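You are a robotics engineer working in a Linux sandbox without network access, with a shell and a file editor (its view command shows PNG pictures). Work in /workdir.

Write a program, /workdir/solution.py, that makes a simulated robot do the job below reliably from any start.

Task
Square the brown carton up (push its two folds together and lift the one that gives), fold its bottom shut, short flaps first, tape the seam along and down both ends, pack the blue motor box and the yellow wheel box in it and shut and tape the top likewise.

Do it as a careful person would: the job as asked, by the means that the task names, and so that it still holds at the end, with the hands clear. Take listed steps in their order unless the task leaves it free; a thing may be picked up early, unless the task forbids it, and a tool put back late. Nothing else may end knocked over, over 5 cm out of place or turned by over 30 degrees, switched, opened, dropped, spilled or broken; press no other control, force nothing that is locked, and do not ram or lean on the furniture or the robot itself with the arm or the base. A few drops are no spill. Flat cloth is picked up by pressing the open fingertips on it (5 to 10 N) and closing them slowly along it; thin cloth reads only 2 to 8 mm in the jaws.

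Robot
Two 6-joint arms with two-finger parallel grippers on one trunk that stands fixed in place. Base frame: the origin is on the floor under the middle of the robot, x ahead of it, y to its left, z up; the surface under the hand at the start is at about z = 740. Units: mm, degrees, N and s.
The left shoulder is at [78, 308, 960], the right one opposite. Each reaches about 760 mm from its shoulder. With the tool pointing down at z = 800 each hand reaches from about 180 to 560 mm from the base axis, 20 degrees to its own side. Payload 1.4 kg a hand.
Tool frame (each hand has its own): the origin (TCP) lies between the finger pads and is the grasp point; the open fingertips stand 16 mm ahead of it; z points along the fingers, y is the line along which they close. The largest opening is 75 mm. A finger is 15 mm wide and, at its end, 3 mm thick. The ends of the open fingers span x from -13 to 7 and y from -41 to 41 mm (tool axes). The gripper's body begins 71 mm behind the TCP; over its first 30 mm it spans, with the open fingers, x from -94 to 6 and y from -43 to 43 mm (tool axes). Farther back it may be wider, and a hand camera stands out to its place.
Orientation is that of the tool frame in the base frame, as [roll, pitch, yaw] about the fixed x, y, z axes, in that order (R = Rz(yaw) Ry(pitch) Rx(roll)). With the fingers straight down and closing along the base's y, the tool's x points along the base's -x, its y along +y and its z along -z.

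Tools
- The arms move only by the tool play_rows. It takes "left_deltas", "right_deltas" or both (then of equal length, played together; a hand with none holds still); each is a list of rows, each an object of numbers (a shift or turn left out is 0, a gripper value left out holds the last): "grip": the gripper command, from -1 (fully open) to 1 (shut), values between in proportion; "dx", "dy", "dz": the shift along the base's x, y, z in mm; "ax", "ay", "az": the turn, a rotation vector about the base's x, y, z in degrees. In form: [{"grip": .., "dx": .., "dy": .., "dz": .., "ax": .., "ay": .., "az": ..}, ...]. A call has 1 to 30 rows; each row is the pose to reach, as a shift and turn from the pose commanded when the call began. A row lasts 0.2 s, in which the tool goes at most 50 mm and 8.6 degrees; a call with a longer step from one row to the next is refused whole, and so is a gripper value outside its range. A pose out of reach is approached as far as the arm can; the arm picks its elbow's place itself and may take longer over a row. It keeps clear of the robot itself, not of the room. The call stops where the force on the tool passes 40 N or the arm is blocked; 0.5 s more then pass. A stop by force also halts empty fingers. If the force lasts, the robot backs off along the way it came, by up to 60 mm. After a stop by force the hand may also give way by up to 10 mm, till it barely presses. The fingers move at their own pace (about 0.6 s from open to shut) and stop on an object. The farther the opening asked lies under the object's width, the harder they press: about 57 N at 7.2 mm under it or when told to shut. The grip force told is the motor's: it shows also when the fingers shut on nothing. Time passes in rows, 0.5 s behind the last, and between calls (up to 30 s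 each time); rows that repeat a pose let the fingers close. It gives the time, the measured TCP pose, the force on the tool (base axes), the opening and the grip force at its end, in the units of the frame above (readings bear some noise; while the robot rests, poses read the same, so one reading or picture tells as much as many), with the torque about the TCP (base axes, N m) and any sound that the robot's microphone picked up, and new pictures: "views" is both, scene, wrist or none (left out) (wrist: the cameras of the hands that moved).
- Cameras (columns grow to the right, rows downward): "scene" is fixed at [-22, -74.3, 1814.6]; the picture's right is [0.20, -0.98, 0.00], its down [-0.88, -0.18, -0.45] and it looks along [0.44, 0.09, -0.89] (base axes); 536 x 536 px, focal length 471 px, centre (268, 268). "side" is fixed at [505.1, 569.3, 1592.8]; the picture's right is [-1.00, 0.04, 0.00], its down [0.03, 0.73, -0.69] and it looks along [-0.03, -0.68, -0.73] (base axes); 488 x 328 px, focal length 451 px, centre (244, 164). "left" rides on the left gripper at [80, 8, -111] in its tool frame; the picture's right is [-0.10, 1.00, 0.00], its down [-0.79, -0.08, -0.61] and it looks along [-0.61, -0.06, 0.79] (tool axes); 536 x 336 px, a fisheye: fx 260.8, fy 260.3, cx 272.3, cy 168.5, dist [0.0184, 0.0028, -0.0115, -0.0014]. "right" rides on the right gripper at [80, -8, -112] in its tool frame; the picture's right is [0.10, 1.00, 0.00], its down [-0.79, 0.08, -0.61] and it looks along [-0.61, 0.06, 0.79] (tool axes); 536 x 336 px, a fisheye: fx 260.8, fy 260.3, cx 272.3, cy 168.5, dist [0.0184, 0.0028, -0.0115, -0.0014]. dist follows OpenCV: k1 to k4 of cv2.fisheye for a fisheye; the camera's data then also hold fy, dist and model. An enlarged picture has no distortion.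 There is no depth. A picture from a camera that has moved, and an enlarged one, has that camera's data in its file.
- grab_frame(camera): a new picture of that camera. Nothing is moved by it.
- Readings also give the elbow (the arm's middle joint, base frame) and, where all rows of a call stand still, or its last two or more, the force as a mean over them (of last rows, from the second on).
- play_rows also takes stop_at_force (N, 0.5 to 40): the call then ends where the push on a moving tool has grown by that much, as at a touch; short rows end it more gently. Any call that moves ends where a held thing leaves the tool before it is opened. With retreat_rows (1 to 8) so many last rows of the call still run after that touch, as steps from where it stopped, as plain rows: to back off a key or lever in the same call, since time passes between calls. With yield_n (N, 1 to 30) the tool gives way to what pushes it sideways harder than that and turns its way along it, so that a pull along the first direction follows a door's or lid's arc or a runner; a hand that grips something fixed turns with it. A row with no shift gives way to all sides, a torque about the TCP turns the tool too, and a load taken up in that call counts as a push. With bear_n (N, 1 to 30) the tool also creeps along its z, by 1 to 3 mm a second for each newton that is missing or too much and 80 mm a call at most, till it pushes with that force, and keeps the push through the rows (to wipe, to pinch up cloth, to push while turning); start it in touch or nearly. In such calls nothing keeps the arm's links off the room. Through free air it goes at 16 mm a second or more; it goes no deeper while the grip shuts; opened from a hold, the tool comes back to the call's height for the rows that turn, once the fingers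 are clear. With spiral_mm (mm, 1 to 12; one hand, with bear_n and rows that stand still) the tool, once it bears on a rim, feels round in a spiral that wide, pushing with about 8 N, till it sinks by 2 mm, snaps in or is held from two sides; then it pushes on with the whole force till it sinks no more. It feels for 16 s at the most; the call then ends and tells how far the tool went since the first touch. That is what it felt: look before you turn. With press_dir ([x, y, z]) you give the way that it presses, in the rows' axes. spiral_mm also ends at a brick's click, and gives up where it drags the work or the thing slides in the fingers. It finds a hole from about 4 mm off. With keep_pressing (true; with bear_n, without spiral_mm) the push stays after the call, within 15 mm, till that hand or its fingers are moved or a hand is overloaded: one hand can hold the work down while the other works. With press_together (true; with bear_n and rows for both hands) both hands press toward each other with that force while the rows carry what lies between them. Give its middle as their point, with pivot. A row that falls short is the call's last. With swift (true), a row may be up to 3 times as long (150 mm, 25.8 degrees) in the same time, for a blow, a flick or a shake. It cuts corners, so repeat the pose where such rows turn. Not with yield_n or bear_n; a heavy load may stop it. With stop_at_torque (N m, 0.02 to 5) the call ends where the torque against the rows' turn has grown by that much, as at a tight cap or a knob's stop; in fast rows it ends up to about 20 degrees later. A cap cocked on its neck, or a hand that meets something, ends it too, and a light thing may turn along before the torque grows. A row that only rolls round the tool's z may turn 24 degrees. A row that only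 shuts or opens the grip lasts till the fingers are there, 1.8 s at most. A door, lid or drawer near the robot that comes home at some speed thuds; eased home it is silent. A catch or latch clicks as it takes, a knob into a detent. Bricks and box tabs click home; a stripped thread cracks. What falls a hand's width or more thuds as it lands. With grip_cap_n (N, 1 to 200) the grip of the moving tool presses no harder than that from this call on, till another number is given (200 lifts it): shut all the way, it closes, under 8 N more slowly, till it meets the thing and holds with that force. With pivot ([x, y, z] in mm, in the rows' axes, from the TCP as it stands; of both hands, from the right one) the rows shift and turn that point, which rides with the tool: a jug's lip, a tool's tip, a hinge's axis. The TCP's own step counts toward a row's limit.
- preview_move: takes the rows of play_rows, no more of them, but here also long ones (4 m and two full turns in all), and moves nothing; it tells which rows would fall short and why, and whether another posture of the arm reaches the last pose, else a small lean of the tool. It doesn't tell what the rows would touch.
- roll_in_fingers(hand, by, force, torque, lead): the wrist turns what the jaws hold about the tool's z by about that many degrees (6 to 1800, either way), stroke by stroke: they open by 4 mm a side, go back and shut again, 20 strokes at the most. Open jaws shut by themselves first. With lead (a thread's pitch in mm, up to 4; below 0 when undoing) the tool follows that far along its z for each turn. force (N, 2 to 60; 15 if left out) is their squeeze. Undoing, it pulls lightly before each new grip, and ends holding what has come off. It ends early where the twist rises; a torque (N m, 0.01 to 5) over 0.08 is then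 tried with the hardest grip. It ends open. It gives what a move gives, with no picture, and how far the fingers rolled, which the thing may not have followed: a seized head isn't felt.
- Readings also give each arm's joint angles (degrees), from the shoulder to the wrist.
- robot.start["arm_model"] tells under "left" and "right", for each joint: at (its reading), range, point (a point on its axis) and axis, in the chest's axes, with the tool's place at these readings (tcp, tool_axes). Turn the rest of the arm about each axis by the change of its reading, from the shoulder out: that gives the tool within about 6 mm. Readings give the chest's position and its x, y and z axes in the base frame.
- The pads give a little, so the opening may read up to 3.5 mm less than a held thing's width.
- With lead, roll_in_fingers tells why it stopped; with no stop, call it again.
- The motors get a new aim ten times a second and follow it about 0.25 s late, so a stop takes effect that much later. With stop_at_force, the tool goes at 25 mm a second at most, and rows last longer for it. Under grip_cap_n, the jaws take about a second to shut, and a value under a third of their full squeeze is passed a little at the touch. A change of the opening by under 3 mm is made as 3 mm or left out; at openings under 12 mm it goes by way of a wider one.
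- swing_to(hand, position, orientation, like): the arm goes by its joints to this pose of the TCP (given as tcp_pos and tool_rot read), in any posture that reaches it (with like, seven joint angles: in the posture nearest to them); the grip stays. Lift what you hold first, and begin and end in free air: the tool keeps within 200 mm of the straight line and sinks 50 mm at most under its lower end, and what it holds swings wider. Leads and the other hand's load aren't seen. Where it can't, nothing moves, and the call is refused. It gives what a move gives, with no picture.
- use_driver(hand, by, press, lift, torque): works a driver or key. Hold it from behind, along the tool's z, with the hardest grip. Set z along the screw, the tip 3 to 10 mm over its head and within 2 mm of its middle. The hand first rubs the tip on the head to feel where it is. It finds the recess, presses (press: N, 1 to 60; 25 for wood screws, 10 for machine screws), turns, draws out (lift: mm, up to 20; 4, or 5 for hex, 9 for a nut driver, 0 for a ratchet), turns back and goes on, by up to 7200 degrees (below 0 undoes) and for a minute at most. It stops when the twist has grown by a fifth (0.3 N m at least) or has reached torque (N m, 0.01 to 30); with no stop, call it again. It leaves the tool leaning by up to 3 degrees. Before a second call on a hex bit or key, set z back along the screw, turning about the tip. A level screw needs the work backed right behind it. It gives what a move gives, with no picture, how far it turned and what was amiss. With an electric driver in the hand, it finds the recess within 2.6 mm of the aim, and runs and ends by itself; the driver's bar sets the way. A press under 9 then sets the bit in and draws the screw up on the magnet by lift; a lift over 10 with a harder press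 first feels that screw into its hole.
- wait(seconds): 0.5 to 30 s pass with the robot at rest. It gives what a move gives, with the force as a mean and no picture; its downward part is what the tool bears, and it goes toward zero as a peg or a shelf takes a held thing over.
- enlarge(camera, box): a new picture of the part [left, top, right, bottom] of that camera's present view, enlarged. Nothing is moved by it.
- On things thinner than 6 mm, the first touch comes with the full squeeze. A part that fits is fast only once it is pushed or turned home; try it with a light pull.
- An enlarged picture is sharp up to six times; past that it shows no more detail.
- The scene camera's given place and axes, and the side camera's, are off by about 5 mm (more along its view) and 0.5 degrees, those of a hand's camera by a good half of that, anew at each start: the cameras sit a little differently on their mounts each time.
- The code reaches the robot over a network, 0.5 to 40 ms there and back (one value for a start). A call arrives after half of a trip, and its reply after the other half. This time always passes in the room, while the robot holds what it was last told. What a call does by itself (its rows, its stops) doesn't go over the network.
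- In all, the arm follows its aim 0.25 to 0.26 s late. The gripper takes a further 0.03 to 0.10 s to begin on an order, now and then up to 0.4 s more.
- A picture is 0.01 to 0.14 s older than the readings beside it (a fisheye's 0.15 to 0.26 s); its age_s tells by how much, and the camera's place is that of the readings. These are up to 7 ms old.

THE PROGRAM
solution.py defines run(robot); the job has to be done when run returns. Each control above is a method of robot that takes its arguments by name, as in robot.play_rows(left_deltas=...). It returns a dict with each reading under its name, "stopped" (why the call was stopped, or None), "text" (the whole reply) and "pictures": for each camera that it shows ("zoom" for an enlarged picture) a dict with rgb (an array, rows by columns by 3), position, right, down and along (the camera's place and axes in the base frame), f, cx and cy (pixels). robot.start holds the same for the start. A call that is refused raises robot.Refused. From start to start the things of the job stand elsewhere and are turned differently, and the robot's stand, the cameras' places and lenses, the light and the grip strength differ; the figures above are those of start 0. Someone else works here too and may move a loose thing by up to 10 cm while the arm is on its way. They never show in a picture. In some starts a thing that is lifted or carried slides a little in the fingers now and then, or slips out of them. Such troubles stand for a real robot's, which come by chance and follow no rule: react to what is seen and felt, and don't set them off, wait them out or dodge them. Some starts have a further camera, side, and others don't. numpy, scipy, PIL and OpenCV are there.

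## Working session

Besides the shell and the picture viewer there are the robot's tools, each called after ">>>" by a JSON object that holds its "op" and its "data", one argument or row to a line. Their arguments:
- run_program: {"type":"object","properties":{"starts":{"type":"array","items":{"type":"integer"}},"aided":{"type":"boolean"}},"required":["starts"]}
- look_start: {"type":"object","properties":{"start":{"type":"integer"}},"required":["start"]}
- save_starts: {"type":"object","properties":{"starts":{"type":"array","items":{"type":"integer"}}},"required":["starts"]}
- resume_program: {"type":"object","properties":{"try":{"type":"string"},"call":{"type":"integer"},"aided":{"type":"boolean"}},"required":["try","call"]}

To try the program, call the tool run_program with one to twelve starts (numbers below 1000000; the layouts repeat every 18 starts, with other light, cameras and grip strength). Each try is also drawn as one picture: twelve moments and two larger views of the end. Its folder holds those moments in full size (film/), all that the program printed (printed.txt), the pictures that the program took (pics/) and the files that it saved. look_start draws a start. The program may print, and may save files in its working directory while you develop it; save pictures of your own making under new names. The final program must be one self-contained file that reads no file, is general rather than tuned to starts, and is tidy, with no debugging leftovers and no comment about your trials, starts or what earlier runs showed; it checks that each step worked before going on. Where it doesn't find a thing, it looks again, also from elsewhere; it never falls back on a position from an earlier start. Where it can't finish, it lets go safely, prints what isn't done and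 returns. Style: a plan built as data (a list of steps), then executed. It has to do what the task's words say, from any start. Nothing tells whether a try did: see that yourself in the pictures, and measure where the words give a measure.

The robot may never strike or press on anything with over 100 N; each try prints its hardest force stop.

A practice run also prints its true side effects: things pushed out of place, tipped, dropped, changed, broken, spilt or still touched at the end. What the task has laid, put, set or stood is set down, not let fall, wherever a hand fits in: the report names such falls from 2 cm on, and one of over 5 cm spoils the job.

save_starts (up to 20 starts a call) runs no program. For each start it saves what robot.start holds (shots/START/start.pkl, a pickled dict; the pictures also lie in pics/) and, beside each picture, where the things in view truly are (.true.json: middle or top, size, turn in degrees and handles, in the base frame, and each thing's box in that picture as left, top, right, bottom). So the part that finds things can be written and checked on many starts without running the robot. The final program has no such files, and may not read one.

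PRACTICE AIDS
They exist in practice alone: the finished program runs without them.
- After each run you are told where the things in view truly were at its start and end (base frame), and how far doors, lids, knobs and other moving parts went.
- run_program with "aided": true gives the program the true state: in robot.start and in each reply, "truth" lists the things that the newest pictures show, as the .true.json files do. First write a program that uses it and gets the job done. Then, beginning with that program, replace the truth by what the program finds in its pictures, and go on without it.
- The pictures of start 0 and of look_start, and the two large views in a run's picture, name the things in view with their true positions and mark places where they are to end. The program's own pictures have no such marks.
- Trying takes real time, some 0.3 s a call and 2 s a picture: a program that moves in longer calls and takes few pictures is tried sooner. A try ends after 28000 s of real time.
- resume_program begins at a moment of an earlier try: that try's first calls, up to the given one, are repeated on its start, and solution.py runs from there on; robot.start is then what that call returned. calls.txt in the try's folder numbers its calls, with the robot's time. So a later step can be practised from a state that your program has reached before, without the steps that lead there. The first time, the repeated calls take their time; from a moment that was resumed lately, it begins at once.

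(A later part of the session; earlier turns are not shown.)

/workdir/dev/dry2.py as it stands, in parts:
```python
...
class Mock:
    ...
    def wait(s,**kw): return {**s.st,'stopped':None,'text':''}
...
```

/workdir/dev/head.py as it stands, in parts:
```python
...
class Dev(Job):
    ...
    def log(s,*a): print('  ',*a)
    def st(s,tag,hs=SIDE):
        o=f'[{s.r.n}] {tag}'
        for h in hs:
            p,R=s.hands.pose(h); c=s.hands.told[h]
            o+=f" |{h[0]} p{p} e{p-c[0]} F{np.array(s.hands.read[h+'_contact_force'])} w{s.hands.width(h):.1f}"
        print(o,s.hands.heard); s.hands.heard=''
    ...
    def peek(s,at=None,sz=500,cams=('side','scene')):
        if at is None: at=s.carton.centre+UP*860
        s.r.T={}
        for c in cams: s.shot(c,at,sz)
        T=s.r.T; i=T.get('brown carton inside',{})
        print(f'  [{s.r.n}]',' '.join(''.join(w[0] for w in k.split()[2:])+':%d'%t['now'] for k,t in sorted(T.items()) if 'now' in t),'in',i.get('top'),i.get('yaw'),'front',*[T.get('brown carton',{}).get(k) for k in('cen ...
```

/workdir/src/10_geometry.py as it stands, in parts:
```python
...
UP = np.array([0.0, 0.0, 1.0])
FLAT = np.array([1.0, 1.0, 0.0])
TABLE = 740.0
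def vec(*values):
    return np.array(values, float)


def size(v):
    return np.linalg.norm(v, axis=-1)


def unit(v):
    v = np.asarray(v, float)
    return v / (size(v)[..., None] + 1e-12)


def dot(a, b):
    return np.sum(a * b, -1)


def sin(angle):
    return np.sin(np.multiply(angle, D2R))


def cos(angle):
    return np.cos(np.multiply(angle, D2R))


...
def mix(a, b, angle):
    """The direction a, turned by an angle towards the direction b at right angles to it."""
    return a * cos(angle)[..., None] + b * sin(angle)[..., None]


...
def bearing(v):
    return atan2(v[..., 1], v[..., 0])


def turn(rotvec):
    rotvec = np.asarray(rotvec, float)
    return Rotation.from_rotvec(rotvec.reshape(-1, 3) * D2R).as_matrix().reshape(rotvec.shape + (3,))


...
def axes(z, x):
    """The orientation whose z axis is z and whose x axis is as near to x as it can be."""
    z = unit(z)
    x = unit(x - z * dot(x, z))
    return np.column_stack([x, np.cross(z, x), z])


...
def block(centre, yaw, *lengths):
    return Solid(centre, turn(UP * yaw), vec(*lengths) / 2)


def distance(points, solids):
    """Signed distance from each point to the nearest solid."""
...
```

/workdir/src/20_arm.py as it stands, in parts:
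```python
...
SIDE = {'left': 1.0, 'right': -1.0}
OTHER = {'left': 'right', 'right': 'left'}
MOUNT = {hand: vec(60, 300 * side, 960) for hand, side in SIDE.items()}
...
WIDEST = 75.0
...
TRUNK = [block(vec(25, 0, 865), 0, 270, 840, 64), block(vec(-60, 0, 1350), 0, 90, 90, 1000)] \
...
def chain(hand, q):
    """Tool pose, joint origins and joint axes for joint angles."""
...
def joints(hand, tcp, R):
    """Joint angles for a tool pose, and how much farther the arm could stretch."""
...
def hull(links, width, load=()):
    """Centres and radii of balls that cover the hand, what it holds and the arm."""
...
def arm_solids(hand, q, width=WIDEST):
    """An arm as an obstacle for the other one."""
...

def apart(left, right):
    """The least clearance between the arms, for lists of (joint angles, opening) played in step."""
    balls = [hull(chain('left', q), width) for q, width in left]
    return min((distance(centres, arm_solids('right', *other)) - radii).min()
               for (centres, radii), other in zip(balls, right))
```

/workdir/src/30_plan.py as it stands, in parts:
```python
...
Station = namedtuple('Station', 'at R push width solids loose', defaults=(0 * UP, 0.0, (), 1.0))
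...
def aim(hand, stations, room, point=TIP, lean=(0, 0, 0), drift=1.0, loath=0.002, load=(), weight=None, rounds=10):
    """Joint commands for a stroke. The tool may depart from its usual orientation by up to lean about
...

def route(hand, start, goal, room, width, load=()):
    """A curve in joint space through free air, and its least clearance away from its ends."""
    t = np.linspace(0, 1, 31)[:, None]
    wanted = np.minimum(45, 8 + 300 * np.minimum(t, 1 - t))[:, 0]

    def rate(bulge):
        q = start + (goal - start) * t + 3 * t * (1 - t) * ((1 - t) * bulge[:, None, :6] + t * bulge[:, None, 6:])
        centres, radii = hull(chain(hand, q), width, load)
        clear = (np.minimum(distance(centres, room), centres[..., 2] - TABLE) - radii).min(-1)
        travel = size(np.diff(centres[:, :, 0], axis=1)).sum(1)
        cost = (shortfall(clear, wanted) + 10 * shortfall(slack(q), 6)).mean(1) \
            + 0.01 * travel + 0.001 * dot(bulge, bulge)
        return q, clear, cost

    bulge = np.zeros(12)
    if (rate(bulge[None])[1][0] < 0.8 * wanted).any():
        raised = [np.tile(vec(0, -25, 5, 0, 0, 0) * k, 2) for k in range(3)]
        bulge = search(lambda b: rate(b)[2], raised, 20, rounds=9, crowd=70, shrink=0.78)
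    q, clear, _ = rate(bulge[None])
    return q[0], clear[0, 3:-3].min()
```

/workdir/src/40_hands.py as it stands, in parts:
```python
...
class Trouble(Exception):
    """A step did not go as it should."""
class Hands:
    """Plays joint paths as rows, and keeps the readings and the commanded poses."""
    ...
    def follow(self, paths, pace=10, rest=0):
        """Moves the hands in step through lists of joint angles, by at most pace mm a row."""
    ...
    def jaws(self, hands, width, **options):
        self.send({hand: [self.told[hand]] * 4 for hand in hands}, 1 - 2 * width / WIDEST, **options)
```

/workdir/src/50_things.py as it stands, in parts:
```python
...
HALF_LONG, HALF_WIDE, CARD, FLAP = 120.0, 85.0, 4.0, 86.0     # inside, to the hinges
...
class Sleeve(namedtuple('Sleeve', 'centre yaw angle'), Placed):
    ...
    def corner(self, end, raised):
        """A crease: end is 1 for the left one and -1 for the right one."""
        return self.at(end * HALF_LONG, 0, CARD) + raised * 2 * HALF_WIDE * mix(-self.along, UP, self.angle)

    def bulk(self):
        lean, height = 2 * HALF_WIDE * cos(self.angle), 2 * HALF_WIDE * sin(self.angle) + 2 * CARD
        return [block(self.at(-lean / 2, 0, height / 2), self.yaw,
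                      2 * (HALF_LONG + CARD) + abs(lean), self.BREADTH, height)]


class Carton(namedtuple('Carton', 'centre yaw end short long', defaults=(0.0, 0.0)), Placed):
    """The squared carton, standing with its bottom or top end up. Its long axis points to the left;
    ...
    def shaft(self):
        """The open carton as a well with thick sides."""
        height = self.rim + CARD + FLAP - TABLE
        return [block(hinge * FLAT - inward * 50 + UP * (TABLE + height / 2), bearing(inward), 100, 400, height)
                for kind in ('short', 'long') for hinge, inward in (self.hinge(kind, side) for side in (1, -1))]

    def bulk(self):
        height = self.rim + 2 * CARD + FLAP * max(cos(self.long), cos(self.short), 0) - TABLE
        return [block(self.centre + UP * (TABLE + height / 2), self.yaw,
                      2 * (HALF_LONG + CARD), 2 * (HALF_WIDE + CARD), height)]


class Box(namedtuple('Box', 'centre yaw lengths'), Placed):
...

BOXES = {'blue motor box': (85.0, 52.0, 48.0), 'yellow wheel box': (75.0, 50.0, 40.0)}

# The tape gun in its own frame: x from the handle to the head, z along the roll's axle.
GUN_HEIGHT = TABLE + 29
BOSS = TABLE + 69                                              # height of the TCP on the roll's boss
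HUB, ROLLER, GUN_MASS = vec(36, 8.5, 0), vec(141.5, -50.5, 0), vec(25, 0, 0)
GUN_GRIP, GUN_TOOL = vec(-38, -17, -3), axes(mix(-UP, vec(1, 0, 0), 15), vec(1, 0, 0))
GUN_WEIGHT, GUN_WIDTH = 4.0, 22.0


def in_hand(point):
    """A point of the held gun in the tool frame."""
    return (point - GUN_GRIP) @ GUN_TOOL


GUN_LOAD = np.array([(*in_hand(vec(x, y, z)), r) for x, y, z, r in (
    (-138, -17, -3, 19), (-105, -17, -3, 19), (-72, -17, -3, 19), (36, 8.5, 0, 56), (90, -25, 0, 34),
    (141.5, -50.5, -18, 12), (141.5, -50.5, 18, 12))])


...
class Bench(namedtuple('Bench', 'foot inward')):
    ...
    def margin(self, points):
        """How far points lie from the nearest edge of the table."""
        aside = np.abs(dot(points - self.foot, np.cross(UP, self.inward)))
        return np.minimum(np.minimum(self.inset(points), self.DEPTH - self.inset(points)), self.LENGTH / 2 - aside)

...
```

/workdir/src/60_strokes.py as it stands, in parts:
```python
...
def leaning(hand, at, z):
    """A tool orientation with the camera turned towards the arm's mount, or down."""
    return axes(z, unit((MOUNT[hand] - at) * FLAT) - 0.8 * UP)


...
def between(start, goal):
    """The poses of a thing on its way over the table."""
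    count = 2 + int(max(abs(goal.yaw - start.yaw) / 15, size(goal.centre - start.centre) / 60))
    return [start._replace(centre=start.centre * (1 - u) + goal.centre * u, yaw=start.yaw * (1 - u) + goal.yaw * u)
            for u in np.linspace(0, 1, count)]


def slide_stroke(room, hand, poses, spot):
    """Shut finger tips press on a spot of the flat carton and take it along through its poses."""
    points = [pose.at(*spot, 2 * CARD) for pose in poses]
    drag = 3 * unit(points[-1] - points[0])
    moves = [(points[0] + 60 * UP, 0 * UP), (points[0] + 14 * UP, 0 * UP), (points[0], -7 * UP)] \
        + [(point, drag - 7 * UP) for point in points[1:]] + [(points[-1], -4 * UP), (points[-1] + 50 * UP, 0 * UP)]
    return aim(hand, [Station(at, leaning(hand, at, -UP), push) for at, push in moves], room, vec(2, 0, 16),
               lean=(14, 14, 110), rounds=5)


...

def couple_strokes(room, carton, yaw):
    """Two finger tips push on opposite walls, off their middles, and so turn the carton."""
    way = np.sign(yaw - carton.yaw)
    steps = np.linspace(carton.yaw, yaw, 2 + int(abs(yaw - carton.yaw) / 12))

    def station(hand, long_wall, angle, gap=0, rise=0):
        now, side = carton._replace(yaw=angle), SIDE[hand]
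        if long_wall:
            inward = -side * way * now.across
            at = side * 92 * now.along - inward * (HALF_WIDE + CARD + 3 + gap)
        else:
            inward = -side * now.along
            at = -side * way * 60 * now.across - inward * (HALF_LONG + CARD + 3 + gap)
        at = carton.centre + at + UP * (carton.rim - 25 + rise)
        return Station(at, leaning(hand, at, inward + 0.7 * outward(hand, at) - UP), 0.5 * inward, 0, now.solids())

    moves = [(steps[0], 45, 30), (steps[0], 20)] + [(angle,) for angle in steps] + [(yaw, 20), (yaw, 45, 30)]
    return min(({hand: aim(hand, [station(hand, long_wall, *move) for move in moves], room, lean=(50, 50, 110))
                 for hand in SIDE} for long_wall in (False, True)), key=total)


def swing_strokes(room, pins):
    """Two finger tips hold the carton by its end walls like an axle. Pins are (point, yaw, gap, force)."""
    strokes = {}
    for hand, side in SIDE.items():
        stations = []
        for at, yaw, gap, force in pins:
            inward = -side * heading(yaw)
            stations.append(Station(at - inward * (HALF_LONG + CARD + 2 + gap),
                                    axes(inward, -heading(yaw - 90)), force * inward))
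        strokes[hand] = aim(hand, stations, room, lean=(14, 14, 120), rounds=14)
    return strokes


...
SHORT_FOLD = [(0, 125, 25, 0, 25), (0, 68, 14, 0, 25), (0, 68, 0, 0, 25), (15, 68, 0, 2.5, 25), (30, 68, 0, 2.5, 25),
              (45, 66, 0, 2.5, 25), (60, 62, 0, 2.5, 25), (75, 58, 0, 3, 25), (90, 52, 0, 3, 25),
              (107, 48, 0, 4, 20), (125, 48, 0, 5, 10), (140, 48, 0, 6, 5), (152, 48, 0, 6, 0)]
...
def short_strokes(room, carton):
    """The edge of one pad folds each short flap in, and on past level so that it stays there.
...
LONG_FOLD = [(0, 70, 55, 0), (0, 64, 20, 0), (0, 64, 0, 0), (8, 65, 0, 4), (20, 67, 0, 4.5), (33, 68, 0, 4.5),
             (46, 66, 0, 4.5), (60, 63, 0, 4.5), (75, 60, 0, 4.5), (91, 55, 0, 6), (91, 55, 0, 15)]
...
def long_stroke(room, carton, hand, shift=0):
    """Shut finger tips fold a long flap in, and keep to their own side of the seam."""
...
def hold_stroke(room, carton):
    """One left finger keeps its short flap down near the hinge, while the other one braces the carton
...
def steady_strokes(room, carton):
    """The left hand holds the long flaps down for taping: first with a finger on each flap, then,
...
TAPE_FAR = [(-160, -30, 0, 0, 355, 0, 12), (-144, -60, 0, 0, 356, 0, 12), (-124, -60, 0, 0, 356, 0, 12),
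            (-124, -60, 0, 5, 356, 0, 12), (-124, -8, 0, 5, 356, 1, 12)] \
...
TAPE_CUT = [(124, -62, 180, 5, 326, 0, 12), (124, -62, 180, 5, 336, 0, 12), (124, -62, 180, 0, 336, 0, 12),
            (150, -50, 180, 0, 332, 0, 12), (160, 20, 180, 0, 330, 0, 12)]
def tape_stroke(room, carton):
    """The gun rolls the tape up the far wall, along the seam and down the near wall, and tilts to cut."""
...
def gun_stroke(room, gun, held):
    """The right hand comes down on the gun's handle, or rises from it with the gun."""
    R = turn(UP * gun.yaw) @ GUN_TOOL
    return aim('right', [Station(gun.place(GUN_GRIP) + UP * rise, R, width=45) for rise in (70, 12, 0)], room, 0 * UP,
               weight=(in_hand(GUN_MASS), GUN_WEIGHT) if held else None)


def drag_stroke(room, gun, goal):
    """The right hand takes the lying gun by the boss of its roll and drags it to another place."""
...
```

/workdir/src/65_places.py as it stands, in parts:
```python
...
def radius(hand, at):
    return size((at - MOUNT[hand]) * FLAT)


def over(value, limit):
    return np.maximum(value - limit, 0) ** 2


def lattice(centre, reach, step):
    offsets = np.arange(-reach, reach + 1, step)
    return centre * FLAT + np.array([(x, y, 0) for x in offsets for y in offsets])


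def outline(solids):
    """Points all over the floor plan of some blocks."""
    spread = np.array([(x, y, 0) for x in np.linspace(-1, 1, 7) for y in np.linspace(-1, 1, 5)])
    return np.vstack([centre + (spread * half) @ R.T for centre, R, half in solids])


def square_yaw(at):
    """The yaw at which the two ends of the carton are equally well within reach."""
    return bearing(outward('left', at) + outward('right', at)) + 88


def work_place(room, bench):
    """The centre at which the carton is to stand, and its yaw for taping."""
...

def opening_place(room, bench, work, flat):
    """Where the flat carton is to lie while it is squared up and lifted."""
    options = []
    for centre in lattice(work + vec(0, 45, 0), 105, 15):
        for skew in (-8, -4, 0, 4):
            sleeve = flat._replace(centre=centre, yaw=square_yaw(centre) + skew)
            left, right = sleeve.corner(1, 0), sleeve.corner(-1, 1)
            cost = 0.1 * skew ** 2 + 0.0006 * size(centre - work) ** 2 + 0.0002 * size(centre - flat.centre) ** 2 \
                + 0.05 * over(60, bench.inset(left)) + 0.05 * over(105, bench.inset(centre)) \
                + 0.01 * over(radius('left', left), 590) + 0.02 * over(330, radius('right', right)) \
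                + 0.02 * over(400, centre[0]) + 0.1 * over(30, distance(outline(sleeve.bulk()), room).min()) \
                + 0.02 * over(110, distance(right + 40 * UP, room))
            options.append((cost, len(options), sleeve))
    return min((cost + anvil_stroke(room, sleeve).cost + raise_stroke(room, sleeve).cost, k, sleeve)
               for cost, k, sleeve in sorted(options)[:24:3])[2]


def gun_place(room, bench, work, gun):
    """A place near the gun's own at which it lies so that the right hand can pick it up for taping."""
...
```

```bash
cd /workdir; python3 - <<'E'
import re
p='src/50_things.py'; s=open(p).read()
s=s.replace('''BOXES = {'blue motor box': (85.0, 52.0, 48.0), 'yellow wheel box': (75.0, 50.0, 40.0)}
''','''BOXES = {'blue motor box': (85.0, 52.0, 48.0), 'yellow wheel box': (75.0, 50.0, 40.0)}


class Grip(namedtuple('Grip', 'hand flip pitch offset twist roll', defaults=(0, 0))):
    """A hold across a box's width: the tool is pitched about the jaws' line, shifted along the box,
    and, where nothing else reaches, twisted or rolled a little."""

    @property
    def cost(self):
        return 0.004 * self.pitch ** 2 + 0.02 * self.offset ** 2 + 0.15 * self.twist ** 2 + 0.25 * self.roll ** 2

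    def pose(self, box):
        R = turn(UP * (box.yaw + self.flip + self.twist)) @ turn(vec(self.roll, 0, 0)) @ axes(-UP, vec(1, 0, 0))
        return box.at(self.offset * cos(self.flip), 0, box.lengths[2] - 10), R @ turn(vec(0, self.pitch, 0))

    def load(self, box):
        tcp, R = self.pose(box)
        return np.array([(*((box.at(s, 0, box.lengths[2] / 2) - tcp) @ R), 32) for s in (-20, 20)])
''')
open(p,'w').write(s)

p='src/60_strokes.py'; s=open(p).read()
s=s.replace('''def slide_stroke(room''','''def grasp_stroke(room, box, grip):
    """The open jaws come down over a box, and rise with it. Played backwards it sets the box down."""
    tcp, R = grip.pose(box)
    return aim(grip.hand, [Station(tcp - R[:, 2] * back + UP * rise, R, width=WIDEST, solids=box.bulk())
                           for back, rise in ((45, 40), (30, 8), (0, 0), (0, 15), (0, 75))], room, 0 * UP)


def pack_stroke(room, carton, box, grip, first):
    """Sets a box down beside the carton's middle line; the first one is then pushed to the wall."""
    opening = box.lengths[1] + 10
    moves = [(12 if first else -14, rise, opening) for rise in (205, 150, 100, 50, 10, -2)]
    if first:
        moves += [(12, 36, opening), (-26, 36, 0), (-26, 10, 0), (28, 10, 0), (15, 40, 0)]
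    moves += [(0 if first else -14, rise, moves[-1][2]) for rise in (100, 185)]
    strokes = []
    for flip in (0, 180):
        tcp, R = grip.pose(Box(carton.centre + 14 * carton.along, carton.yaw + flip, box.lengths))
        strokes.append(aim(grip.hand, [
            Station(tcp + carton.across * side + UP * (2 * CARD + rise), R, width=width, solids=carton.shaft(),
                    loose=np.interp(rise, (50, 205), (0, 1))) for side, rise, width in moves],
            room, 0 * UP, lean=(28, 28, 0), drift=0, rounds=4))
    return min(strokes, key=lambda stroke: stroke.cost)


def slide_stroke(room''')
open(p,'w').write(s)

p='src/65_places.py'; s=open(p).read()
s=s.replace("def opening_place(room, bench, work, flat):","def opening_place(room, bench, work, flat, boxes):")
s=s.replace('''                + 0.02 * over(110, distance(right + 40 * UP, room))
''','''                + 0.02 * over(110, distance(right + 40 * UP, room)) \\
                + 25 * sum(in_the_way(box, [elbow_room(sleeve)]) for box in boxes)
''')
s=s.replace('''def square_yaw(at):''','''def elbow_room(sleeve):
    """The patch of table that squaring the carton up takes."""
    return block(sleeve.at(-HALF_WIDE), sleeve.yaw, 2 * (HALF_LONG + HALF_WIDE + 65), sleeve.BREADTH + 40, 300)


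def in_the_way(thing, solids):
    return distance(outline(thing.bulk()), solids).min() < 0


def square_yaw(at):''')
s+='''def packing_grips(room, carton, box, first):
    """The holds with which a box can be lowered into the carton, each with its stroke."""
    grips = [Grip(hand, 0, pitch, offset) for hand in SIDE if radius(hand, carton.centre) < 570
             for pitch in (0, -8, 8, 16) for offset in (0, -14, 14)]
    options = [(grip, pack_stroke(room, carton, box, grip, first)) for grip in grips]
    return [(grip, stroke) for grip, stroke in options if stroke.margin > -3]


def best_packing(room, box, options):
    """The best of these holds for the box as it lies: its cost, the hold, and its two strokes."""
    plans = [(grip, grasp_stroke(room, box, grip), pack) for held, pack in options
             for grip in (held, held._replace(flip=180))]
    return min(((grip.cost + grasp.cost + pack.cost, grip, grasp, pack) for grip, grasp, pack in plans
                if grasp.margin > 4), key=lambda plan: plan[0], default=None)


def best_hop(room, bench, box, needed, packers):
    """The hold and the place for moving a box off the needed patches and within reach of a hand that can
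    pack it, or at least nearer to that."""
    spots = lattice(vec(350, -100, 0), 750, 25)
    spots = spots[(bench.margin(spots) > 55) & (size(spots - box.centre) > 50)
                  & (distance(spots + UP * (TABLE + 5), room) > 65)]
    low = spots + UP * (TABLE + 25)
    rough = np.min([0.01 * over(radius(hand, spots), 430) + 0.02 * over(260, radius(hand, spots)) for hand in packers], 0) \\
        + 150 * (distance(low, needed) < 55) + 0.02 * over(90, np.maximum(distance(low, needed), 55)) \\
        + 0.02 * over(100, distance(low, room)) + 0.02 * over(170, distance(low, TRUNK)) \\
        + 0.02 * over(80, bench.margin(spots)) + 0.01 * size(spots - box.centre)
    plans = []
    for hand in SIDE:
        grips = [Grip(hand, flip, pitch, 0, *skew) for flip in (0, 180) for pitch in range(-54, 55, 9)
                 for skew in ((0, 0), (14, 0), (-14, 0), (0, 14), (0, -14))]
        grasps = [(grip, grasp_stroke(room, box, grip)) for grip in grips]
        grasps = sorted((pair for pair in grasps if pair[1].margin > 4), key=lambda pair: pair[0].cost + pair[1].cost)
        for grip, grasp in grasps[:3]:
            reach = 450 + 4 * abs(grip.pitch)
            for k in np.argsort(rough + 0.1 * over(radius(hand, spots), reach))[:24:2]:
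                for skew in range(0, 360, 30):
                    goal = box._replace(centre=spots[k], yaw=bearing(spots[k] - MOUNT[hand]) + skew)
                    lay = grasp_stroke(room, goal, grip)
                    if lay.margin > 4:
                        awkward = 30 * sin(skew) ** 2
                        plans.append((rough[k] + grip.cost + grasp.cost + lay.cost + awkward, grip, goal))
    return min(plans, key=lambda plan: plan[0], default=None)


'''
open(p,'w').write(s)
E
cat > src/70_job.py <<'E'
# ---------------------------------------------------------------------------------------------- job

REST = vec(-38, 4, 100, 74, 90, -38)


class Body:
    """Knows where the things are, and moves the arms among them."""

    def __init__(self, robot):
        self.hands = Hands(robot)
        self.eyes = Eyes(self.hands)
        self.bench = self.carton = self.gun = None
        self.boxes = {}
        self.load = {hand: () for hand in SIDE}

    def room(self, *without):
        things = [self.bench, self.gun, *self.boxes.values()]
        return TRUNK + [solid for thing in things if thing is not None and not any(thing is w for w in without)
                        for solid in thing.bulk()]

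    def travel(self, goals, least=-3):
        """Brings the hands through free air to their joint angles, one after the other."""
        hands = self.hands
        goals = {hand: q for hand, q in goals.items() if np.abs(q - hands.q(hand)).max() > 0.3}
        room = self.room() + (self.carton.bulk() if self.carton else [])
        options = []
        for order in (list(goals), list(goals)[::-1]):
            q = {hand: hands.q(hand) for hand in SIDE}
            legs = []
            for hand in order:
                other = arm_solids(OTHER[hand], q[OTHER[hand]], hands.width(OTHER[hand]))
                legs.append((hand, *route(hand, q[hand], goals[hand], room + other, hands.width(hand), self.load[hand])))
                q[hand] = goals[hand]
            options.append((min((clear for _, _, clear in legs), default=99), legs))
            if options[-1][0] > 12 or len(goals) < 2:
                break
        clear, legs = max(options, key=lambda option: option[0])
        if clear < 8: self.log('route', round(clear))  #dev
        if clear < least:
            raise Trouble('no free way for the arm')
        for hand, path, _ in legs:
            hands.follow({hand: path[2::2]}, pace=35)

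    def withdraw(self, hands=SIDE):
        self.travel({hand: REST for hand in hands}, least=-60)

    def start(self, strokes, width=None):
        """Sets the jaws and goes to the first station of the strokes."""
        self.log('margins', {hand[0]: (round(s.margin), round(s.cost)) for hand, s in strokes.items()})  #dev
        if min(stroke.margin for stroke in strokes.values()) < -3:
            raise Trouble('the hands cannot reach there')
        if width is not None:
            self.hands.jaws(strokes, width)
        self.travel({hand: stroke.q[0] for hand, stroke in strokes.items()})

    def play(self, strokes, first, last=None, pace=10, rest=0):
        self.hands.follow({hand: stroke.q[first:last] for hand, stroke in strokes.items()}, pace, rest)

    def inspect(self):
        """Looks at the carton with both arms out of the way."""
        self.withdraw()
        self.carton = self.eyes.carton(self.carton)
        return self.carton

    def approach(self, plan, width):
        """Goes to the start of the strokes that plan gives, and makes sure that the carton is still there."""
        for _ in range(3):
            strokes = plan()
            self.start(strokes, width)
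            if self.eyes.unmoved(self.carton):
                return strokes
            self.inspect()
        raise Trouble('the carton does not stay where it is')


class Job(Body):
    # ---- getting ready

    def survey(self):
        self.withdraw()
        self.bench, self.carton, self.boxes, self.gun = self.eyes.survey()
        self.gun_home = self.gun
        self.work, self.tape_yaw = work_place(TRUNK + self.bench.bulk(), self.bench)
        upright = Carton(self.work, square_yaw(self.work), 'top')
        self.packings = {name: packing_grips(TRUNK + self.bench.bulk(), upright, box, k == 0)
                         for k, (name, box) in enumerate(self.boxes.items())}
        staying = [box for name, box in self.boxes.items() if self.packable(name)]
        self.opening = opening_place(self.room(*self.boxes.values()), self.bench, self.work, self.carton, staying)
        self.log('W', self.work[:2], round(self.tape_yaw), 'O', self.opening.centre[:2], round(self.opening.yaw))  #dev

    def needed(self):
        """The patches of table that the work still takes."""
        patches = [block(self.work + UP * TABLE, yaw, 440, 185, 300) for yaw in (0, 45, 90, 135)]
        if isinstance(self.carton, Sleeve):
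            parked = gun_place(self.room(self.gun, *self.boxes.values()), self.bench, self.work, self.gun)
            patches += [elbow_room(self.opening)] + [solid for pose in between(self.carton, self.opening)
                                                     + between(self.gun, parked) for solid in pose.bulk()]
        return patches

    def packable(self, name):
        box = self.boxes[name]
        return best_packing(self.room(box), box, self.packings[name]) is not None

    def clear_boxes(self):
        """Moves the boxes, nearest first, till each is out of the way and can be packed from where it is."""
        needed = self.needed()
        for name in sorted(self.boxes, key=lambda name: radius('right', self.boxes[name].centre)):
            for hops in range(5):
                if self.packable(name) and not in_the_way(self.boxes[name], needed):
                    break
                if hops == 4:
                    raise Trouble(f'found no good place for the {name}')
                self.hop(name, needed)

    def hop(self, name, needed):
        def plan(box):
            packers = {grip.hand for grip, _ in self.packings[name]}
            return best_hop(self.room(box) + self.carton.bulk(), self.bench, box, needed, packers)

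        _, grip, goal = self.take_box(name, plan)
        self.log('hop', name, tuple(grip), goal.centre[:2], round(goal.yaw))  #dev
        lay = {grip.hand: grasp_stroke(self.room(), goal, grip)}
        self.travel({grip.hand: lay[grip.hand].q[-1]})
        self.hands.follow({grip.hand: lay[grip.hand].q[3:1:-1]}, 8, rest=1)
        self.let_go(grip.hand, WIDEST)
        self.hands.follow({grip.hand: lay[grip.hand].q[1::-1]}, 15)
        self.boxes[name] = self.eyes.box(name, goal, grip.hand)
        self.withdraw([grip.hand])

    def take_box(self, name, plan):
        """Picks a box up by the plan that is made for it; its second part is the hold."""
        chosen = None
        for _ in range(4):
            box = self.boxes[name]
            chosen = chosen or plan(box)
            if chosen is None:
                raise Trouble(f'the {name} is out of reach')
            grip = chosen[1]
            self.withdraw([OTHER[grip.hand]])
            self.start({grip.hand: grasp_stroke(self.room(box), box, grip)}, WIDEST)
            self.boxes[name] = seen = self.eyes.box(name, box, grip.hand)
            if size(seen.centre - box.centre) < 25 and abs(seen.yaw - box.yaw) < 12:
                break
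            chosen = None
        else:
            raise Trouble(f'the {name} does not stay where it is')
        grasp = {grip.hand: grasp_stroke(self.room(seen), seen, grip)}
        self.play(grasp, 0, 3, rest=1)
        self.hands.jaws([grip.hand], 0, grip_cap_n=25)
        self.play(grasp, 3)
        self.st('lifted', [grip.hand])  #dev
        if abs(self.hands.width(grip.hand) - seen.lengths[1]) > 12:
            raise Trouble(f'the {name} is not in the hand')
        del self.boxes[name]
        self.load[grip.hand] = grip.load(seen)
        return chosen

    def let_go(self, hand, width):
        self.hands.jaws([hand], width)
        self.load[hand] = ()

    # ---- from the flat carton to a standing one

    def slide(self):
        """Slides the flat carton to where both hands reach its folds."""
        for _ in range(5):
            flat = self.inspect()
            if size(flat.centre - self.opening.centre) < 22 and abs(flat.yaw - self.opening.yaw) < 4:
                return
            self.play(self.approach(lambda: slide_strokes(self.room(), self.carton, self.opening), 0), 1, pace=8)
            self.carton = self.opening
        raise Trouble('the flat carton does not slide')

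    def tip_height(self, hand, point):
        tcp, R = self.hands.pose(hand)
        return (tcp + R @ point)[2]

    def square_up(self, height=10.5, force=22):
        """Pushes the two folds together, lifts the right one and carries it over till the carton stays square."""
        hands = self.hands
        hands.jaws(['left'], 0)
        hands.jaws(['right'], WIDEST)
        strokes = self.approach(lambda: {'left': anvil_stroke(self.room(), self.carton, force),
                                         'right': raise_stroke(self.room(), self.carton, force)}, None)
        anvil, lift = strokes['left'], strokes['right']
        self.play(strokes, 1, 3, pace=6, rest=2)
        self.st('table')  #dev
        wanted = self.tip_height('right', PAD_EDGE) + height
        trim = 0.0
        self.hands.follow({'left': anvil.q[3], 'right': lift.q[3]}, 6, rest=2)
        for u in (0, 0.3, 0.6, 0.8, 1):
            trim += 0.8 * (wanted - self.tip_height('right', PAD_EDGE))
            hands.follow({'right': raised('right', lift.q[3] * (1 - u) + lift.q[4] * u, trim)}, 6, rest=2)
            self.log('h', round(self.tip_height('right', PAD_EDGE) - wanted + height, 1), round(trim, 1))  #dev
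        self.st('touch')  #dev
        for k in (5, 6, 7):
            hands.follow({'left': anvil.q[4], 'right': raised('right', lift.q[k], trim)}, 6, rest=2)
            self.st('push'); self.peek()  #dev
        hands.follow({'left': anvil.q[5], 'right': lift.q[8]}, 8)
        self.play({'right': lift}, 9, 11)
        self.play({'left': anvil}, 6)
        self.peek()  #dev
        self.carton = self.carton._replace(angle=135)
        self.play({'right': lift}, 11, -3, pace=8)
        self.st('over'); self.peek()  #dev
        hands.wait(10)
        self.play({'right': lift}, -3, pace=12)
        self.carton = self.carton._replace(angle=92)
        if abs(self.inspect().angle - 92) > 15:
            raise Trouble('the carton did not stay square')

    def swing(self, pins, lifted):
        """Pinches the carton between two finger tips and carries it along the pins, the first of which it
        reaches with the tips apart."""
        strokes = self.approach(lambda: swing_strokes(self.room(), pins()), 0)
        self.play(strokes, 1, 4, pace=6, rest=2)
        self.play(strokes, 4, 6, pace=6, rest=8)
        self.st('hanging'); self.peek()  #dev
        self.play(strokes, 6, -2, pace=6, rest=2)
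        self.play(strokes, -2)
        self.carton = lifted

    def stand_up(self):
        """Held off its middle, the lying carton swings round so that its bottom end is up."""
        goal = Carton(self.work, square_yaw(self.work), 'bottom')

        def pins():
            lying = self.carton
            pin = (lying.corner(1, 0) + lying.corner(-1, 1)) / 2 - 35 * lying.across
            return pin_path(pin, lying.yaw, 954, goal.at(0, 0, 171), goal.yaw, 4)

        self.swing(pins, goal)
        self.inspect()

    def turn_over(self):
        """Held under its middle, the standing carton swings right round."""
        self.turn_to(square_yaw(self.work))
        goal = Carton(self.work, square_yaw(self.work), 'top')
        self.swing(lambda: pin_path(self.carton.at(0, -15, 96), self.carton.yaw, 900, goal.at(0, 10, 95), goal.yaw, 5), goal)
        self.inspect()

    def turn_to(self, yaw):
        for _ in range(3):
            if abs(self.carton.yaw - yaw) < 4:
                return
            self.play(self.approach(lambda: couple_strokes(self.room(), self.carton, yaw), 0), 1)
            self.carton = self.carton._replace(yaw=yaw)
            self.inspect()
        raise Trouble('the carton does not turn')

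    # ---- flaps and tape

    def fold_short(self):
        strokes = self.approach(lambda: short_strokes(self.room(), self.carton), 40)
        self.play(strokes, 1, len(SHORT_FOLD), pace=8)
        self.st('short'); self.peek()  #dev
        self.hands.wait(10)
        self.play(strokes, len(SHORT_FOLD), pace=15)
        self.carton = self.carton._replace(short=75)
        self.inspect()

    def fold_long(self):
        self.turn_to(self.tape_yaw)
        folded = len(LONG_FOLD)
        if self.carton.end == 'bottom':
            strokes = self.approach(lambda: {hand: long_stroke(self.room(), self.carton, hand) for hand in SIDE}, 0)
            self.play(strokes, 1, folded - 1, pace=8)
        else:
            self.hands.jaws(['left'], 50)
            self.hands.jaws(['right'], 0)
            strokes = self.approach(lambda: {'left': hold_stroke(self.room(), self.carton),
                                             'right': long_stroke(self.room(), self.carton, 'right', 80)}, None)
            hold = strokes['left'].q
            self.hands.follow({'left': hold[1:4]}, 8)
            self.hands.follow({'left': hold[4:], 'right': strokes['right'].q[1:folded]}, 6)
            self.st('right long'); self.peek()  #dev
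            self.hands.follow({'left': hold[2::-1]}, 15)
            strokes['left'] = long_stroke(self.room(), self.carton, 'left', 60)
            self.start({'left': strokes['left']}, 0)
            self.play({'left': strokes['left']}, 1, folded - 1, pace=6)
        self.st('long'); self.peek()  #dev
        self.hands.wait(10)
        self.play(strokes, folded, pace=15)
        self.carton = self.carton._replace(short=90, long=53)
        self.inspect()

    def look_at_gun(self, plan, width):
        """Goes to the start of the stroke that plan gives for the gun, and plans it anew for what the hand sees."""
        for _ in range(3):
            self.start({'right': plan()}, width)
            before, self.gun = self.gun, self.eyes.gun(self.gun)
            if size(self.gun.centre - before.centre) < 25 and abs(self.gun.yaw - before.yaw) < 10:
                return {'right': plan()}
        raise Trouble('the tape gun does not stay where it is')

    def drag_gun(self, goal):
        drag = self.look_at_gun(lambda: drag_stroke(self.room(self.gun), self.gun, goal), 50)
        self.play(drag, 0, 3, pace=8, rest=1)
        self.hands.jaws(['right'], 0, grip_cap_n=200)
        self.st('boss', ['right'])  #dev
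        self.play(drag, 3, -1, pace=8, rest=1)
        self.hands.jaws(['right'], 50)
        self.play(drag, -1, pace=15)
        self.gun = self.eyes.gun(goal)

    def take_gun(self):
        if gun_stroke(self.room(self.gun), self.gun, False).margin < 8:
            self.drag_gun(gun_place(self.room(self.gun), self.bench, self.work, self.gun))
        self.play(self.look_at_gun(lambda: gun_stroke(self.room(self.gun), self.gun, False), 45), 0, rest=1)
        self.hands.jaws(['right'], 0, grip_cap_n=200)
        self.gun_rest, self.gun, self.load['right'] = self.gun, None, GUN_LOAD
        self.hands.follow({'right': gun_stroke(self.room(), self.gun_rest, True).q[1::-1]}, 12)
        self.st('gun', ['right'])  #dev

    def lay_gun_down(self):
        held, free = (gun_stroke(self.room(), self.gun_rest, held).q for held in (True, False))
        self.travel({'right': held[0]}, least=-60)
        self.hands.follow({'right': [held[1], held[2], free[2]]}, 8, rest=1)
        self.let_go('right', 45)
        self.hands.follow({'right': free[1::-1]}, 15)
        self.gun = self.eyes.gun(self.gun_rest)

    def tape(self):
        """The left hand holds the long flaps down while the right one draws the gun over the seam."""
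        hands = self.hands
        self.take_gun()
        shut = self.carton._replace(long=90)
        straddle, beside = ({'left': stroke} for stroke in steady_strokes(self.room(), shut))
        self.start(straddle, WIDEST)
        self.play(straddle, 1, 4, pace=8)
        self.carton = shut
        self.st('steady'); self.peek()  #dev
        tape = {'right': tape_stroke(self.room(), shut)}
        self.start(tape)
        self.play(tape, 1, 4, pace=6, rest=2)
        self.st('far wall'); self.peek()  #dev
        self.play(tape, 4, len(TAPE_FAR), pace=6)
        self.st('lid'); self.peek()  #dev
        self.play(straddle, 4)
        hands.jaws(['left'], 0)
        self.play(beside, 0, 3)
        self.st('beside'); self.peek()  #dev
        self.play(tape, len(TAPE_FAR), -len(TAPE_CUT), pace=6)
        self.st('near wall'); self.peek()  #dev
        self.play(tape, -len(TAPE_CUT), pace=6)
        self.st('cut'); self.peek()  #dev
        self.play(beside, 3)
        self.withdraw(['left'])
        self.lay_gun_down()
        self.inspect()

    def pack(self, name):
        first = len(self.boxes) == len(BOXES)

        def plan(box):
            room = self.room(box)
            return best_packing(room + self.carton.bulk(), box, packing_grips(room, self.carton, box, first))

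        width = self.boxes[name].lengths[1]
        _, grip, _, stroke = self.take_box(name, plan)
        self.log('pack', name, tuple(grip))  #dev
        pack = {grip.hand: stroke}
        self.start(pack)
        self.play(pack, 1, 6)
        self.st('down', [grip.hand])  #dev
        self.let_go(grip.hand, width + 10)
        if first:
            self.play(pack, 6, 7)
            self.hands.jaws([grip.hand], 0)
        self.play(pack, 6 + first)
        self.inspect()

    def return_gun(self):
        self.drag_gun(self.gun_home)
        self.withdraw()


PLAN = [
    ('find the things', Job.survey),
    ('clear the work place', Job.clear_boxes),
    ('bring the flat carton within reach', Job.slide),
    ('square the carton up', Job.square_up),
    ('stand it with its bottom up', Job.stand_up),
    ('fold the short bottom flaps', Job.fold_short),
    ('fold the long bottom flaps', Job.fold_long),
    ('tape the bottom', Job.tape),
    ('turn the carton over', Job.turn_over),
    ('pack the blue motor box', Job.pack, 'blue motor box'),
    ('pack the yellow wheel box', Job.pack, 'yellow wheel box'),
    ('fold the short top flaps', Job.fold_short),
    ('fold the long top flaps', Job.fold_long),
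    ('tape the top', Job.tape),
    ('put the tape gun back', Job.return_gun),
]


E
python3 - <<'E'
p='/workdir/src/60_strokes.py'; s=open(p).read()
a=s.index('def slide_stroke(room'); b=s.index('def couple_strokes')
s=s[:a]+'''def press_stroke(room, hand, poses, spot, rounds):
    """Shut finger tips press on a spot of the flat carton and take it along through its poses."""
    points = [pose.at(*spot, 2 * CARD) for pose in poses]
    drag = 3 * unit(points[-1] - points[0])
    moves = [(points[0] + 60 * UP, 0 * UP), (points[0] + 14 * UP, 0 * UP), (points[0], -8 * UP)] \\
        + [(point, drag - 8 * UP) for point in points[1:]] + [(points[-1], -4 * UP), (points[-1] + 50 * UP, 0 * UP)]
    return aim(hand, [Station(at, leaning(hand, at, -UP), push) for at, push in moves], room, vec(2, 0, 16),
               lean=(14, 14, 110), rounds=rounds)


def slide_strokes(room, flat, goal):
    """Two hands, well apart, shift and turn the flat carton; where only one reaches it, that one shifts it."""
    spots = [(along, across) for along in (-110, -40, 40, 110) for across in (-110, -40, 40, 110)]

    def options(poses):
        return {hand: [(press_stroke(room, hand, poses, spot, 3), vec(*spot)) for spot in spots
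                       if max(radius(hand, pose.at(*spot)) for pose in poses) < 600] for hand in SIDE}

    poses = between(flat, goal)
    found = options(poses)
    pairs = sorted(((left.cost + right.cost + 0.01 * over(220, size(a - b)), k, j)
                    for k, (left, a) in enumerate(found['left']) for j, (right, b) in enumerate(found['right'])
                    if size(a - b) > 140))
    for _, k, j in pairs[:6]:
        strokes = {hand: press_stroke(room, hand, poses, found[hand][i][1], 8) for hand, i in zip(SIDE, (k, j))}
        if min(stroke.margin for stroke in strokes.values()) > 2 and apart(strokes) > 15:
            return strokes
    poses = between(flat, flat._replace(centre=goal.centre))
    singles = [(stroke.cost + 0.002 * dot(spot, spot), hand, spot) for hand, found in options(poses).items()
               for stroke, spot in found]
    if not singles:
        raise Trouble('the flat carton is out of reach')
    _, hand, spot = min(singles, key=lambda single: single[0])
    return {hand: press_stroke(room, hand, poses, spot, 8)}


def anvil_stroke(room, flat, force=22):
    """The shut left fingers stand on the table and stop the left fold."""
    R = axes(mix(-UP, -flat.along, 35), -flat.across)
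    moves = [(25, 60, 0, 0), (16, 20, 0, 0), (16, 0, 0, 6), (2, 0, 0, 6), (2, 0, force, 8), (2, 0, 3, 4),
             (30, 6, 0, 0), (90, 70, 0, 0)]
    return aim('left', [Station(flat.at(HALF_LONG + gap, 0, rise), R, -push * flat.along - down * UP)
                        for gap, rise, push, down in moves], room, vec(2, 0, 14), lean=(0, 45, 20), drift=0, rounds=6)


PAD_EDGE = vec(2, -WIDEST / 2, 16)
# Angle of the short walls, how far the finger is inside the arc of the fold, force along the arc.
RAISING = [(32, 0, 3), (45, 4, 2), (65, 10, 2), (85, 20, 2), (102, 28, 2), (118, 30, 2), (131, 30, 3)]


def raise_stroke(room, flat, force=22):
    """The edge of the right hand's outer pad pushes the right fold, lifts it and carries it over."""
    R = axes(mix(-UP, flat.along, 22), -flat.across)
    fold = flat.corner(-1, 1) * FLAT + TABLE * UP
    stations = [Station(fold - gap * flat.along + rise * UP, R, push * flat.along - down * UP, WIDEST)
                for gap, rise, push, down in ((25, 60, 0, 0), (16, 20, 0, 0), (16, 0, 0, 6), (16, 11, 0, 0),
                                              (0, 11, 3, 0), (0, 16, force, 0), (-1, 35, force, force / 14),
                                              (-8, 70, force, force / 6))]
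    for angle, inside, push in RAISING:
        at = flat._replace(angle=angle).corner(-1, 1) - inside * UP
        stations.append(Station(at, R, push * flat.along, WIDEST))
    stations += [Station(flat._replace(angle=angle).corner(-1, 1) + rise * UP - gap * flat.along, R, width=WIDEST)
                 for angle, gap, rise in ((110, 5, -20), (92, 15, 0), (90, 30, 40))]
    return aim('right', stations, room, PAD_EDGE, lean=(0, 30, 12), drift=1, rounds=6)


'''+s[b:]
s=s.replace('''def swing_strokes(room, pins):''','''def pin_path(pin, yaw, top, goal, goal_yaw, force):
    """Close in on a pin, lift it to the height top, carry it over to the goal and let go."""
    return [(pin + 40 * UP, yaw, 45, 0), (pin, yaw, 18, 0), (pin, yaw, 0, 0), (pin, yaw, 0, force),
            (pin + 40 * UP, yaw, 0, force), (pin * FLAT + top * UP, yaw, 0, force),
            (goal * FLAT + top * UP, goal_yaw, 0, force), (goal, goal_yaw, 0, force), (goal, goal_yaw, 0, 0),
            (goal, goal_yaw, 20, 0), (goal + 30 * UP, goal_yaw, 50, 0)]


def swing_strokes(room, pins):''')
open(p,'w').write(s)
p='/workdir/src/20_arm.py'; s=open(p).read()
a=s.index('def apart(')
s=s[:a]+'''def raised(hand, q, rise):
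    """Joint angles for the same tool pose, so much higher."""
    links = chain(hand, q)
    return joints(hand, links.tcp + UP * rise, links.R)[0]


'''
open(p,'w').write(s)
p='/workdir/src/30_plan.py'; s=open(p).read()
s=s.replace('''def route(hand,''','''def apart(strokes):
    """The least clearance between the arms while they play their strokes in step."""
    left, right = strokes['left'], strokes['right']
    balls = [hull(chain('left', q), width) for q, width in zip(left.q, left.widths)]
    return min((distance(centres, arm_solids('right', q, width)) - radii).min()
               for (centres, radii), q, width in zip(balls, right.q, right.widths))


def route(hand,''')
open(p,'w').write(s)
E
cat dev/dry2.py; python3 - <<'E'
exec(open('/workdir/dev/dv2.py').read())
for h in SIDE: 
    c=chain(h,REST); print(c.tcp,c.R[:,2],c.R[:,0])
for i in range(18):
    s=start(i); print(i,[np.array(s[h+'_tcp_pos']) for h in SIDE],[joints(h,np.array(s[h+'_tcp_pos']),Rotation.from_euler('xyz',s[h+'_tool_rot'],degrees=True).as_matrix())[0] for h in ['right']])
E
```

```text
import sys,pickle,os,time
src=open('/workdir/solution.py').read(); os.chdir('/tmp'); exec(src)
class Mock:
    def __init__(s):
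        s.start=pickle.load(open('/workdir/shots/9/start.pkl','rb')); s.st=dict(s.start)
        if CMD:
            for h,c in CMD.items(): s.st[h+'_tcp_pos']=c[0]; s.st[h+'_tool_rot']=Rotation.from_matrix(np.array(c[1])).as_euler('xyz',degrees=True)
        s.start=dict(s.st)
    def play_rows(s,**kw):
        for h in SIDE:
            if h+'_deltas' in kw:
                r=kw[h+'_deltas'][-1]
                s.st[h+'_tcp_pos']=np.array(s.st[h+'_tcp_pos'])+[r[k] for k in('dx','dy','dz')]
                s.st[h+'_tool_rot']=Rotation.from_matrix(turn([r[k] for k in('ax','ay','az')])@Rotation.from_euler('xyz',s.st[h+'_tool_rot'],degrees=True).as_matrix()).as_euler('xyz',degrees=True)
                if 'grip' in r: s.st[h+'_width']=37.5*(1-r['grip'])
        return {**s.st,'stopped':None,'text':''}
    def wait(s,**kw): return {**s.st,'stopped':None,'text':''}
    def grab_frame(s,camera): return s.st
    def enlarge(s,**kw): return {'pictures':{'zoom':s.st['pictures']['scene']}}
Dev.peek=Dev.st=lambda *a,**k:None
t=time.time(); run(Mock()); print('dry ok %.0f s'%(time.time()-t))
[251.1 484.1 981.1] [ 0.  0. -1.] [-1.  0. -0.]
[ 251.1 -484.1  981.1] [ 0. -0. -1.] [-1. -0. -0.]
0 [array([285.9, 426.7, 961.3]), array([ 229.9, -492.8,  993.6])] [array([-41.8,   3.3,  98.1,  78.3,  90.3, -41.7])]
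1 [array([300.3, 394.9, 992.3]), array([ 315.3, -237.8, 1012.8])] [array([11.6,  7.8, 88.8, 83.3, 89.8, 11.5])]
2 [array([301.1, 390.1, 961.8]), array([ 335.4, -310.8,  962.8])] [array([-2. , 10.6, 97. , 72.5, 89.8, -2.2])]
3 [array([ 313.1,  386.2, 1028.3]), array([ 312.7, -360.2,  960.3])] [array([-11.3,   6.9, 101.8,  71.2,  90.4, -11.1])]
4 [array([310.2, 283.1, 962.9]), array([ 301.5, -390.4,  960.5])] [array([-17.3,   6.3, 102.5,  71.3,  90.5, -17.1])]
5 [array([291.8, 409.8, 960.6]), array([ 331.4, -214.3,  962.5])] [array([15.1, 12. , 95.3, 72.5, 89.7, 14.9])]
6 [array([299.8, 391.3, 959.7]), array([ 284.3, -273.4,  962.6])] [array([  5.5,  -0.1, 108.7,  71.5,  89.8,   5.4])]
7 [array([197.4, 519.1, 962.2]), array([ 301.2, -387.9,  959.6])] [array([-16.9,   6.2, 102.8,  71.2,  90.5, -16.8])]
8 [array([302.2, 386.2, 959.1]), array([ 295.6, -262. ,  962.7])] [array([  7.6,   2.4, 106.1,  71.4,  89.8,   7.5])]
9 [array([106.5, 550.4, 962.7]), array([ 309.7, -369.4,  960. ])] [array([-13.1,   6.8, 102. ,  71.2,  90.4, -13. ])]
10 [array([ 288.8,  417.5, 1004.3]), array([ 307.9, -299.8, 1004.1])] [array([-0. ,  4.5, 94.5, 80.9, 89.9, -0.1])]
11 [array([282.1, 428.4, 959.8]), array([ 400.1, -300.8,  960.1])] [array([-0. , 24.8, 78.8, 76. , 90.2, -0.1])]
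12 [array([286.2, 420.6, 960.5]), array([ 399.2, -300.4,  961.2])] [array([-0. , 24.9, 78.4, 76.6, 90.1, -0.1])]
13 [array([ 85.2, 555. , 961.6]), array([ 314.2, -347.4,  958.2])] [array([ -8.7,   6.9, 102.3,  70.9,  90.5,  -8.6])]
14 [array([298.5, 394.3, 961. ]), array([ 352.6, -265.2,  962.6])] [array([ 5.8, 14.5, 92.2, 73.1, 89.8,  5.7])]
15 [array([278.1, 434.7, 958.8]), array([ 239.4, -485.1,  962.1])] [array([-39.4,   3.9, 104.7,  71.1,  90.4, -39.2])]
16 [array([268.4, 449.8, 984.8]), array([ 372.6, -190.3,  962.9])] [array([17. , 22.5, 81.4, 76. , 89.8, 16.9])]
17 [array([247.9, 307.3, 962.3]), array([273.1,  -2.9, 962.9])] [array([49. , 27.2, 74.7, 77.9, 89.9, 48.8])]
```

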